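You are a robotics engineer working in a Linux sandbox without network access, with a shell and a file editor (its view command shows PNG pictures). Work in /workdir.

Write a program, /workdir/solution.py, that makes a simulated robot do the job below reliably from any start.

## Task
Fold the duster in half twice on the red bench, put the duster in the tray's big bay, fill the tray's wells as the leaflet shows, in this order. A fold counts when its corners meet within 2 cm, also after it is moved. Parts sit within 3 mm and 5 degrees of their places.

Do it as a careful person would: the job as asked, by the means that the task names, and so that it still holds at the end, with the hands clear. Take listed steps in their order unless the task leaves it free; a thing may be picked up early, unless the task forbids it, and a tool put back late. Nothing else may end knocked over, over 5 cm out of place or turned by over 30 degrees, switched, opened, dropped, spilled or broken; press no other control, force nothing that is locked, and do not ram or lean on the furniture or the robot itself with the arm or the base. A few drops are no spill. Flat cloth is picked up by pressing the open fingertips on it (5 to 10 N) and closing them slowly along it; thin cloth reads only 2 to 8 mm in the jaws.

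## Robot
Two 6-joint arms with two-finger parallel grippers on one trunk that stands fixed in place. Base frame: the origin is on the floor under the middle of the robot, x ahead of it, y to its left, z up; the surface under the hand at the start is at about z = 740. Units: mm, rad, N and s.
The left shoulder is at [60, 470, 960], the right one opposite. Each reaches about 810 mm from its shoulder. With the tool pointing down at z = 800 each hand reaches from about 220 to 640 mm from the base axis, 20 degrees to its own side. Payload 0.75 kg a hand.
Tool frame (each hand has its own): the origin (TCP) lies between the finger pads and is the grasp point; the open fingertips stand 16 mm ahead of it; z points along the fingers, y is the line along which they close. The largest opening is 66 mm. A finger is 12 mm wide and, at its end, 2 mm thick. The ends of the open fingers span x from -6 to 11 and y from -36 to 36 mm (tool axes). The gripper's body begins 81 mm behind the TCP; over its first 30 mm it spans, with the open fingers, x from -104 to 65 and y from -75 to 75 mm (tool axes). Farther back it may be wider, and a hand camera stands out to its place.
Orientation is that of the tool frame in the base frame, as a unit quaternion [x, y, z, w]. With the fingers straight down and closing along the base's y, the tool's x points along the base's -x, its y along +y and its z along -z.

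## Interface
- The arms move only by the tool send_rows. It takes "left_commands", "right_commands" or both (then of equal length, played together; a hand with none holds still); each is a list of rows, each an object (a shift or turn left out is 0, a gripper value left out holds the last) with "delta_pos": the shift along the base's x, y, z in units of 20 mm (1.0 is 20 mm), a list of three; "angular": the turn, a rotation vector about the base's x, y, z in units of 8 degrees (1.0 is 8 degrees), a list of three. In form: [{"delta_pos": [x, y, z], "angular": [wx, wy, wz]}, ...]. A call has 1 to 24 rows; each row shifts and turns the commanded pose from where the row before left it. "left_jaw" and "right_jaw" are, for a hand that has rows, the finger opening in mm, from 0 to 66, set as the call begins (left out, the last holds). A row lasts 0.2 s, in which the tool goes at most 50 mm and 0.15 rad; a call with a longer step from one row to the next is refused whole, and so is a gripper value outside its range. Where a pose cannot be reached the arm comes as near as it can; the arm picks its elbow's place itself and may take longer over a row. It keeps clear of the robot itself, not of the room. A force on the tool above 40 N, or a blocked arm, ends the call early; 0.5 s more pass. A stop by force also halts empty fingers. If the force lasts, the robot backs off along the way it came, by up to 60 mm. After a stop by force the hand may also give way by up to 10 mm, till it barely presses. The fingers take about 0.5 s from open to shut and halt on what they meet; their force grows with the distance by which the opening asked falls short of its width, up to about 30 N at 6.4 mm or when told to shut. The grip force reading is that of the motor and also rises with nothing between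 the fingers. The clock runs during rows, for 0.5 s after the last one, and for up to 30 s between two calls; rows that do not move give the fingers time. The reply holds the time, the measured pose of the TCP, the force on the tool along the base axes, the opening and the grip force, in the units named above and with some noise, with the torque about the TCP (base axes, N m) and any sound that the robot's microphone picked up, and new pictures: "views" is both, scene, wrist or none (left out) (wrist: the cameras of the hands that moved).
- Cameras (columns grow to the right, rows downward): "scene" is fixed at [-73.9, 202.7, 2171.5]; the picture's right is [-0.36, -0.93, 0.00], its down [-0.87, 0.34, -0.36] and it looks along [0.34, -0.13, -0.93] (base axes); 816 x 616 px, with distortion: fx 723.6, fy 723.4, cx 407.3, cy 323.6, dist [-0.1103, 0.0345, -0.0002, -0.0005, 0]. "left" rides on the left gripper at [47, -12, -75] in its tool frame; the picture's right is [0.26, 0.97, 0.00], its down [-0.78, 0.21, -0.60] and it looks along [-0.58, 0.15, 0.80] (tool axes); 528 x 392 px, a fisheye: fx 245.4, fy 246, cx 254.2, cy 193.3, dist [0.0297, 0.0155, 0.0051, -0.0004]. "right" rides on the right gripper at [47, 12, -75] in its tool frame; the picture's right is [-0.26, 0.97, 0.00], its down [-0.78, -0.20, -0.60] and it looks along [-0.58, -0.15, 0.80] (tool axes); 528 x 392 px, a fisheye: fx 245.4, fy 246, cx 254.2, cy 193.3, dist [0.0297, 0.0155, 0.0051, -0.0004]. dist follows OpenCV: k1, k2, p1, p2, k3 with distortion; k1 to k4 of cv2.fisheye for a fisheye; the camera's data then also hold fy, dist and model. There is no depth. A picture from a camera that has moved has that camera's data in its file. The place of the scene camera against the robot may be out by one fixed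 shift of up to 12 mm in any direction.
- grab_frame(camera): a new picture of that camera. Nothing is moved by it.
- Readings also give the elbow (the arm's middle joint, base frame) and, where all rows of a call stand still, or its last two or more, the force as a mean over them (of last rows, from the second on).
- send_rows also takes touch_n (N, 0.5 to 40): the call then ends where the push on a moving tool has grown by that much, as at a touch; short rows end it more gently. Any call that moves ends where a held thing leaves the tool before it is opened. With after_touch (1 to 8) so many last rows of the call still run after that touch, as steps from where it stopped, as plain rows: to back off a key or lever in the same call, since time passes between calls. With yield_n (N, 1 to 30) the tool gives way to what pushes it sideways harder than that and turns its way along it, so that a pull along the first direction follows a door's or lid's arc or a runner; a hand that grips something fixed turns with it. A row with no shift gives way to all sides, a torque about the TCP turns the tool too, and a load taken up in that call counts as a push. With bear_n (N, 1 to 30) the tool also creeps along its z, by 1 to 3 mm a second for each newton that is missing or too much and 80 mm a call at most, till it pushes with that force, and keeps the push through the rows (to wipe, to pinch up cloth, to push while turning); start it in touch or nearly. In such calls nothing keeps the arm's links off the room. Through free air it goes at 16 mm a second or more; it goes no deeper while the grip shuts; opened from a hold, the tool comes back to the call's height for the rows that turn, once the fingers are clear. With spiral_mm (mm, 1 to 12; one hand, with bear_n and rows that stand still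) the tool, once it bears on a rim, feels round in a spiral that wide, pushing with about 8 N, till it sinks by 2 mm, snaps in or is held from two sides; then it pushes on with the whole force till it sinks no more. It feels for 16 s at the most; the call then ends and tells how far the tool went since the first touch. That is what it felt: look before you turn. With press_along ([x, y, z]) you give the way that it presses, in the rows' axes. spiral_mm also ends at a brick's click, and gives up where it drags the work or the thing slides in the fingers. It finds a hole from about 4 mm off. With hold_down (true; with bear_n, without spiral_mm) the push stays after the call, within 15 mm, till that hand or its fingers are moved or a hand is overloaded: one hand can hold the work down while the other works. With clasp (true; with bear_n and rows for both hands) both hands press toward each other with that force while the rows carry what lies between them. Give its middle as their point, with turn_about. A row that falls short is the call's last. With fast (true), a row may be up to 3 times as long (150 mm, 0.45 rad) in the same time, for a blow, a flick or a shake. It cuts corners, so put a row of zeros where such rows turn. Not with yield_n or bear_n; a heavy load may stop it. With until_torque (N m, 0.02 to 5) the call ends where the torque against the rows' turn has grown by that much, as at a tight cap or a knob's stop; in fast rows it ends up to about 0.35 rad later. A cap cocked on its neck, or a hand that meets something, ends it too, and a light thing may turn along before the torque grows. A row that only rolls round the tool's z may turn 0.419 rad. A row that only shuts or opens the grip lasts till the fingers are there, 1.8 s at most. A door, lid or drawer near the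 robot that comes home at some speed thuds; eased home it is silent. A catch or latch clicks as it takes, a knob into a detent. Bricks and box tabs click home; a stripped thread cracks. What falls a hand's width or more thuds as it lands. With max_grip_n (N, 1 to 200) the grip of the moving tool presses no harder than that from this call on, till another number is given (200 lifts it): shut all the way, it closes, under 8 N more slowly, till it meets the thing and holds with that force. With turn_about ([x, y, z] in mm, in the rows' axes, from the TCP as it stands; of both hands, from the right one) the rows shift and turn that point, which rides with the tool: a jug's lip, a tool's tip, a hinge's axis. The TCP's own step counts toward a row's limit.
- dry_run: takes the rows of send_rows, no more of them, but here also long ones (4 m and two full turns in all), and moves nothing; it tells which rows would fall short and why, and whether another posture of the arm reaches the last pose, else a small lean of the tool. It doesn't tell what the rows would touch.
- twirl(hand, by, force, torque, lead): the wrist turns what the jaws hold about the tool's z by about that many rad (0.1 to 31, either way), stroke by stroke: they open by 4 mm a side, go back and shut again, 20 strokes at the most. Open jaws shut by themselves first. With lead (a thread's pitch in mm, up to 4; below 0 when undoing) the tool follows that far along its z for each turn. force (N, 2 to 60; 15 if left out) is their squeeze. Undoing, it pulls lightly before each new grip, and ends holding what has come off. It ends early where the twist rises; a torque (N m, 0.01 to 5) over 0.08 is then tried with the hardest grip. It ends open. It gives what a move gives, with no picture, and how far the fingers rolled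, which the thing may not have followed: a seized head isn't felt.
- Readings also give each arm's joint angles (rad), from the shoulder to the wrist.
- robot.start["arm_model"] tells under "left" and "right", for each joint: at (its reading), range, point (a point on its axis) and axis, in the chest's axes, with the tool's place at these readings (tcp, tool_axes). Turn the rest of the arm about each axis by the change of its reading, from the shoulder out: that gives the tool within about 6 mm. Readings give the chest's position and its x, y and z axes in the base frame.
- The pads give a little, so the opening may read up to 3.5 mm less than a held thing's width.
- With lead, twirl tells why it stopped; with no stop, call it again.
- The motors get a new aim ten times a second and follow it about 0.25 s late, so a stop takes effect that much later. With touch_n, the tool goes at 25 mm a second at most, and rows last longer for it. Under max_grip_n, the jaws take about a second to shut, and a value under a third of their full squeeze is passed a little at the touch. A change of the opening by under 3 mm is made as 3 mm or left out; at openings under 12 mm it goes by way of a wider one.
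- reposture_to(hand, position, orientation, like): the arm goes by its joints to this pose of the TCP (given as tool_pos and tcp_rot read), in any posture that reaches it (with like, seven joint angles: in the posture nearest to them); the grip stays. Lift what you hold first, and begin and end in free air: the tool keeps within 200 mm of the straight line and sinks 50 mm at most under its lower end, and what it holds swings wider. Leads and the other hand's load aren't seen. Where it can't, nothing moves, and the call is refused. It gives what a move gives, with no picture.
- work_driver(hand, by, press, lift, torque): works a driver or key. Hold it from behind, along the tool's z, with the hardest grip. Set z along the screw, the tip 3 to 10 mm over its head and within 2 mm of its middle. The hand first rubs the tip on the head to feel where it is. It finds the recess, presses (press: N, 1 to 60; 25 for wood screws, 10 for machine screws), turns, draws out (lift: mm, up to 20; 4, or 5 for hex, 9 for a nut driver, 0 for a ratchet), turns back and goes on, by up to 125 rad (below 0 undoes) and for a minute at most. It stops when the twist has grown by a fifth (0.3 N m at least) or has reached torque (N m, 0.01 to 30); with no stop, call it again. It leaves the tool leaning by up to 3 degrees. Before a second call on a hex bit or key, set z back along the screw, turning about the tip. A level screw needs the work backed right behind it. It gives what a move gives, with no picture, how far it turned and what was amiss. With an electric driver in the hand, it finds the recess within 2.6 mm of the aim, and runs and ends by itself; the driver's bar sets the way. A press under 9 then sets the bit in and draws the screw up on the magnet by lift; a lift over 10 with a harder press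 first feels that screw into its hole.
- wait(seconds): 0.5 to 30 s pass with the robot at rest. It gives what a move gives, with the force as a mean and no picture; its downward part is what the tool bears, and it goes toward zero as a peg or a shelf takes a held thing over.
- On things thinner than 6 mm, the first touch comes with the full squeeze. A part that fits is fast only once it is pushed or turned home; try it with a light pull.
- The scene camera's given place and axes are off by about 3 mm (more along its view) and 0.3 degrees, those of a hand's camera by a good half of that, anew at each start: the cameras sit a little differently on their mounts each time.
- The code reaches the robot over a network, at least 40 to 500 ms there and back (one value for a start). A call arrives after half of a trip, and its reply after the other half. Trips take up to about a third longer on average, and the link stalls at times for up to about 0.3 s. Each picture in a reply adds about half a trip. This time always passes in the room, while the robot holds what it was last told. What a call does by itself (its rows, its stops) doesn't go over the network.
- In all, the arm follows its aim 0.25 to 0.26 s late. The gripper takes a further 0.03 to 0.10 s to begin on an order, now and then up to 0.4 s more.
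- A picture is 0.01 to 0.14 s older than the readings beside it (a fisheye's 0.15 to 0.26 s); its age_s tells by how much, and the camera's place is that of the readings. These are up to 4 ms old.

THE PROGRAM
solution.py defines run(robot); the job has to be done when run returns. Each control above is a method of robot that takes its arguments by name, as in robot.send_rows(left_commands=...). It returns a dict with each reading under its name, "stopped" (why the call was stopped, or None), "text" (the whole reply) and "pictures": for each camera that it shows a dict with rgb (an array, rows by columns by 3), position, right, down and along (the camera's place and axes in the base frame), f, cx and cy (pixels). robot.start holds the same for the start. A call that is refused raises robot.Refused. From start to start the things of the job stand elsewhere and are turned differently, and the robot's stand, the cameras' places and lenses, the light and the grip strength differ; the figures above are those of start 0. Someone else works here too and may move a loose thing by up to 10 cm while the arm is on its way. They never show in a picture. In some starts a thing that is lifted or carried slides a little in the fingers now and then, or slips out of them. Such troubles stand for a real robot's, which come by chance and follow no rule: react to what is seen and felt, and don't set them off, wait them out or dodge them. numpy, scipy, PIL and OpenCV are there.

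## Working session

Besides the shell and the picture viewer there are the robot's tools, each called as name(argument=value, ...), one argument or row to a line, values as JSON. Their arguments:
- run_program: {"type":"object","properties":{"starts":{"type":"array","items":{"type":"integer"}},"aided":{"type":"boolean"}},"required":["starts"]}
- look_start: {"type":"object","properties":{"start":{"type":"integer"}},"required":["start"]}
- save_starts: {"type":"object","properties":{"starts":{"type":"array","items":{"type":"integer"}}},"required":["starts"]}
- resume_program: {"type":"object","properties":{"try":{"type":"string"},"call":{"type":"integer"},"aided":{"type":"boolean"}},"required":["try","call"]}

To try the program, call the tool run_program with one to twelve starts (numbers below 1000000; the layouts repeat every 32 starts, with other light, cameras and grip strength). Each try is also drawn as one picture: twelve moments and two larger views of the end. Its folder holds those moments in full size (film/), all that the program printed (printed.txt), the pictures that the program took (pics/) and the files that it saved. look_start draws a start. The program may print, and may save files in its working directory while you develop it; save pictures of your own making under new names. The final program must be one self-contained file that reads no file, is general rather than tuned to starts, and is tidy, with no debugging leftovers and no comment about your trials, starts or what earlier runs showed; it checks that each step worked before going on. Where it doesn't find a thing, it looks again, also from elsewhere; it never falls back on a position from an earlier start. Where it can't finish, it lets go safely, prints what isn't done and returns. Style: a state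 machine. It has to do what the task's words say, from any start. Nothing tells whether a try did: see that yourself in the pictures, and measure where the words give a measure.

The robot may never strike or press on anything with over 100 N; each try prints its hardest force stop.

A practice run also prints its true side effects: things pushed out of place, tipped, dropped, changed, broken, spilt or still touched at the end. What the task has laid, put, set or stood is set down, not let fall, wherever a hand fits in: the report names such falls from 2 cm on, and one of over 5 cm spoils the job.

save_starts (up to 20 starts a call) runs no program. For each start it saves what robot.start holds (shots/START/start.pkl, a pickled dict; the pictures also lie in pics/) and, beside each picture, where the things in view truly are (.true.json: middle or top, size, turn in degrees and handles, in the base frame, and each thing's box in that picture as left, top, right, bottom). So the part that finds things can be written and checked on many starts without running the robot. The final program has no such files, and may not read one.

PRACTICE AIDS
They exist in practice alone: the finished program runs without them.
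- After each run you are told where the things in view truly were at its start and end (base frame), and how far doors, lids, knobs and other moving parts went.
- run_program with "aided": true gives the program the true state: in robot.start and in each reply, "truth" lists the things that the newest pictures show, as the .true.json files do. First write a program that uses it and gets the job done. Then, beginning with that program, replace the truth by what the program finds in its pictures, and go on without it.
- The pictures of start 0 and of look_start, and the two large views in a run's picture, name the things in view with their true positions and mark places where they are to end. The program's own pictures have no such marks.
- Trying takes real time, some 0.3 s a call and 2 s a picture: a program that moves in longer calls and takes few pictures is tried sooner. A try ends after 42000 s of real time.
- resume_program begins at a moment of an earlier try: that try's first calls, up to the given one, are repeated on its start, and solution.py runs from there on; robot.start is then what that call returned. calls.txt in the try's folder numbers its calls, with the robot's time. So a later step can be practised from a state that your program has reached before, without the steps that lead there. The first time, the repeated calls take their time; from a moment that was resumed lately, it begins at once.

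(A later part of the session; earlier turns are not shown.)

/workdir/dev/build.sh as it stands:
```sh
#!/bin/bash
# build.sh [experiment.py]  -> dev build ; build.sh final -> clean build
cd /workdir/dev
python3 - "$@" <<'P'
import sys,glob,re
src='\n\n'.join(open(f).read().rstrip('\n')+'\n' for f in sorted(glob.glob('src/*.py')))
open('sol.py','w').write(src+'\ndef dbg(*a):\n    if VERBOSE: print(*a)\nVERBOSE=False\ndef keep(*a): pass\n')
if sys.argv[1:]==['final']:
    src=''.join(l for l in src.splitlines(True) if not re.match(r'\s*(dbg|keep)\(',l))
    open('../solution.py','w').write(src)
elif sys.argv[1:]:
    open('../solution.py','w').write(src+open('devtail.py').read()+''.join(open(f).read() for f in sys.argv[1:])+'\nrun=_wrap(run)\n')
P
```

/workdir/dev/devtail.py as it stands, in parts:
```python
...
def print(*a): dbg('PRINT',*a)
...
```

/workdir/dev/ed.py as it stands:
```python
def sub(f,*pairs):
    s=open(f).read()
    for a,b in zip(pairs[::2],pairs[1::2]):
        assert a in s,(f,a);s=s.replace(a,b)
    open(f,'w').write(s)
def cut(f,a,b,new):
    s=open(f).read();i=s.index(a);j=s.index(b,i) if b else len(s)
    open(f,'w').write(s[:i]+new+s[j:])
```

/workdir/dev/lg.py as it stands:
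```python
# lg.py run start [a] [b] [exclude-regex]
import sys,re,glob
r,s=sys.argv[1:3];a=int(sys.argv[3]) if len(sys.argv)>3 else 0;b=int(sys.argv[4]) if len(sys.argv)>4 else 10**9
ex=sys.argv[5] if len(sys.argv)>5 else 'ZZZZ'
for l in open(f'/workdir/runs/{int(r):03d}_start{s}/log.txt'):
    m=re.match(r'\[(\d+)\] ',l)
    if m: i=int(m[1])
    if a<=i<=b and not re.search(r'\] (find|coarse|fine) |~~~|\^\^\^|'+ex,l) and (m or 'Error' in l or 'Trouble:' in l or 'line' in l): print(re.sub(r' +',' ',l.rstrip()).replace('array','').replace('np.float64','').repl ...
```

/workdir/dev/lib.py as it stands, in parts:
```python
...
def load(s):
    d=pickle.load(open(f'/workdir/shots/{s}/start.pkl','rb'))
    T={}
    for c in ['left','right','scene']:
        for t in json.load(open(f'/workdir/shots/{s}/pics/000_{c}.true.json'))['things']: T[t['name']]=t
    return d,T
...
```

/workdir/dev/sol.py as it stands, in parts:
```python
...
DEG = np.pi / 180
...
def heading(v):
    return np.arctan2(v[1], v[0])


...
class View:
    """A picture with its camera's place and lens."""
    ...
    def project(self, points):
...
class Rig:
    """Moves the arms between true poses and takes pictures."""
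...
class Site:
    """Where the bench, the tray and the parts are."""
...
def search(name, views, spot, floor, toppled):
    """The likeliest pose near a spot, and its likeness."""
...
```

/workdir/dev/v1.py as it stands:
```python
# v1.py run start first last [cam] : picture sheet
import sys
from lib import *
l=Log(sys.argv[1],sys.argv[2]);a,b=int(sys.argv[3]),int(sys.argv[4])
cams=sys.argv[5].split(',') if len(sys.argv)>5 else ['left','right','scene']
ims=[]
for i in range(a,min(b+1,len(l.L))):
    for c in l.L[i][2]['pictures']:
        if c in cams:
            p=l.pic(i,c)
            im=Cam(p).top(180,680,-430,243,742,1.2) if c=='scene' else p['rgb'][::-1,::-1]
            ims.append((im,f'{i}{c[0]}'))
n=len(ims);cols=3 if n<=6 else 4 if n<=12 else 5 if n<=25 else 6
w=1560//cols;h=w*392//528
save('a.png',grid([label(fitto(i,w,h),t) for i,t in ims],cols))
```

resume_program(
  try="040_start6",
  call=328,
  aided=true,
)

```text
start 6: the program ran to its end; ended at 735 s after 32 calls; force stops 0; side effects: care cloth is still touched; picture: runs/049_start6/film.png
truly, at the start (base frame, mm): duster middle [509.0, -80.0, 757.0], its own corners [[474.0, 30.0, 741.0], [503.0, -68.0, 741.0], [572.0, -231.0, 741.0], [477.0, -55.0, 748.0]], 26% lying open; red bench top [590.0, -100.0, 740.0], turned -90.0 degrees; tray's big bay top [531.0, -405.0, 748.0], turned -90.0 degrees; oil bottle middle [542.0, 347.0, 785.0], turned 70.0 degrees; beeswax tin middle [394.0, 71.0, 758.0], turned 31.0 degrees; soap bottle middle [561.0, 267.0, 785.0], turned -111.0 degrees; black filler stick middle [503.0, 169.0, 768.0], turned -102.0 degrees; red filler stick middle [324.0, 51.0, 768.0], turned 113.0 degrees; cream filler stick middle [348.0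, 201.0, 768.0], turned 115.0 degrees; cork rubber middle [352.0, 289.0, 765.0], turned -64.0 degrees; wooden kit tray middle [468.0, -405.0, 756.0], turned -90.0 degrees
truly, at the end (base frame, mm): duster middle [387.0, 89.0, 768.0], its own corners [[264.0, -70.0, 741.0], [421.0, -55.0, 852.0], [415.0, 241.0, 843.0], [257.0, 241.0, 742.0]], 60% lying open; red bench top [590.0, -100.0, 740.0], turned -90.0 degrees; tray's big bay top [531.0, -405.0, 748.0], turned -90.0 degrees; oil bottle middle [542.0, 347.0, 785.0], turned 70.0 degrees; beeswax tin middle [397.0, 419.0, 758.0], turned -6.0 degrees; soap bottle middle [637.0, 338.0, 785.0], turned -94.0 degrees; black filler stick middle [494.0, 419.0, 768.0], turned -96.0 degrees; red filler stick middle [577.0, 418.0, 768.0], turned -145.0 degrees; cream filler stick middle [458.0, 339.0, 768.0], turned 162.0 degrees; cork rubber middle [355.0, 339.0, 765.0], turned -24.0 degrees; wooden kit tray middle [468.0, -405.0, 756.0], turned -90.0 degrees
e,0.]]))
                        ^^^^^^^
AttributeError: 'NoneType' object has no attribute 'point'
```

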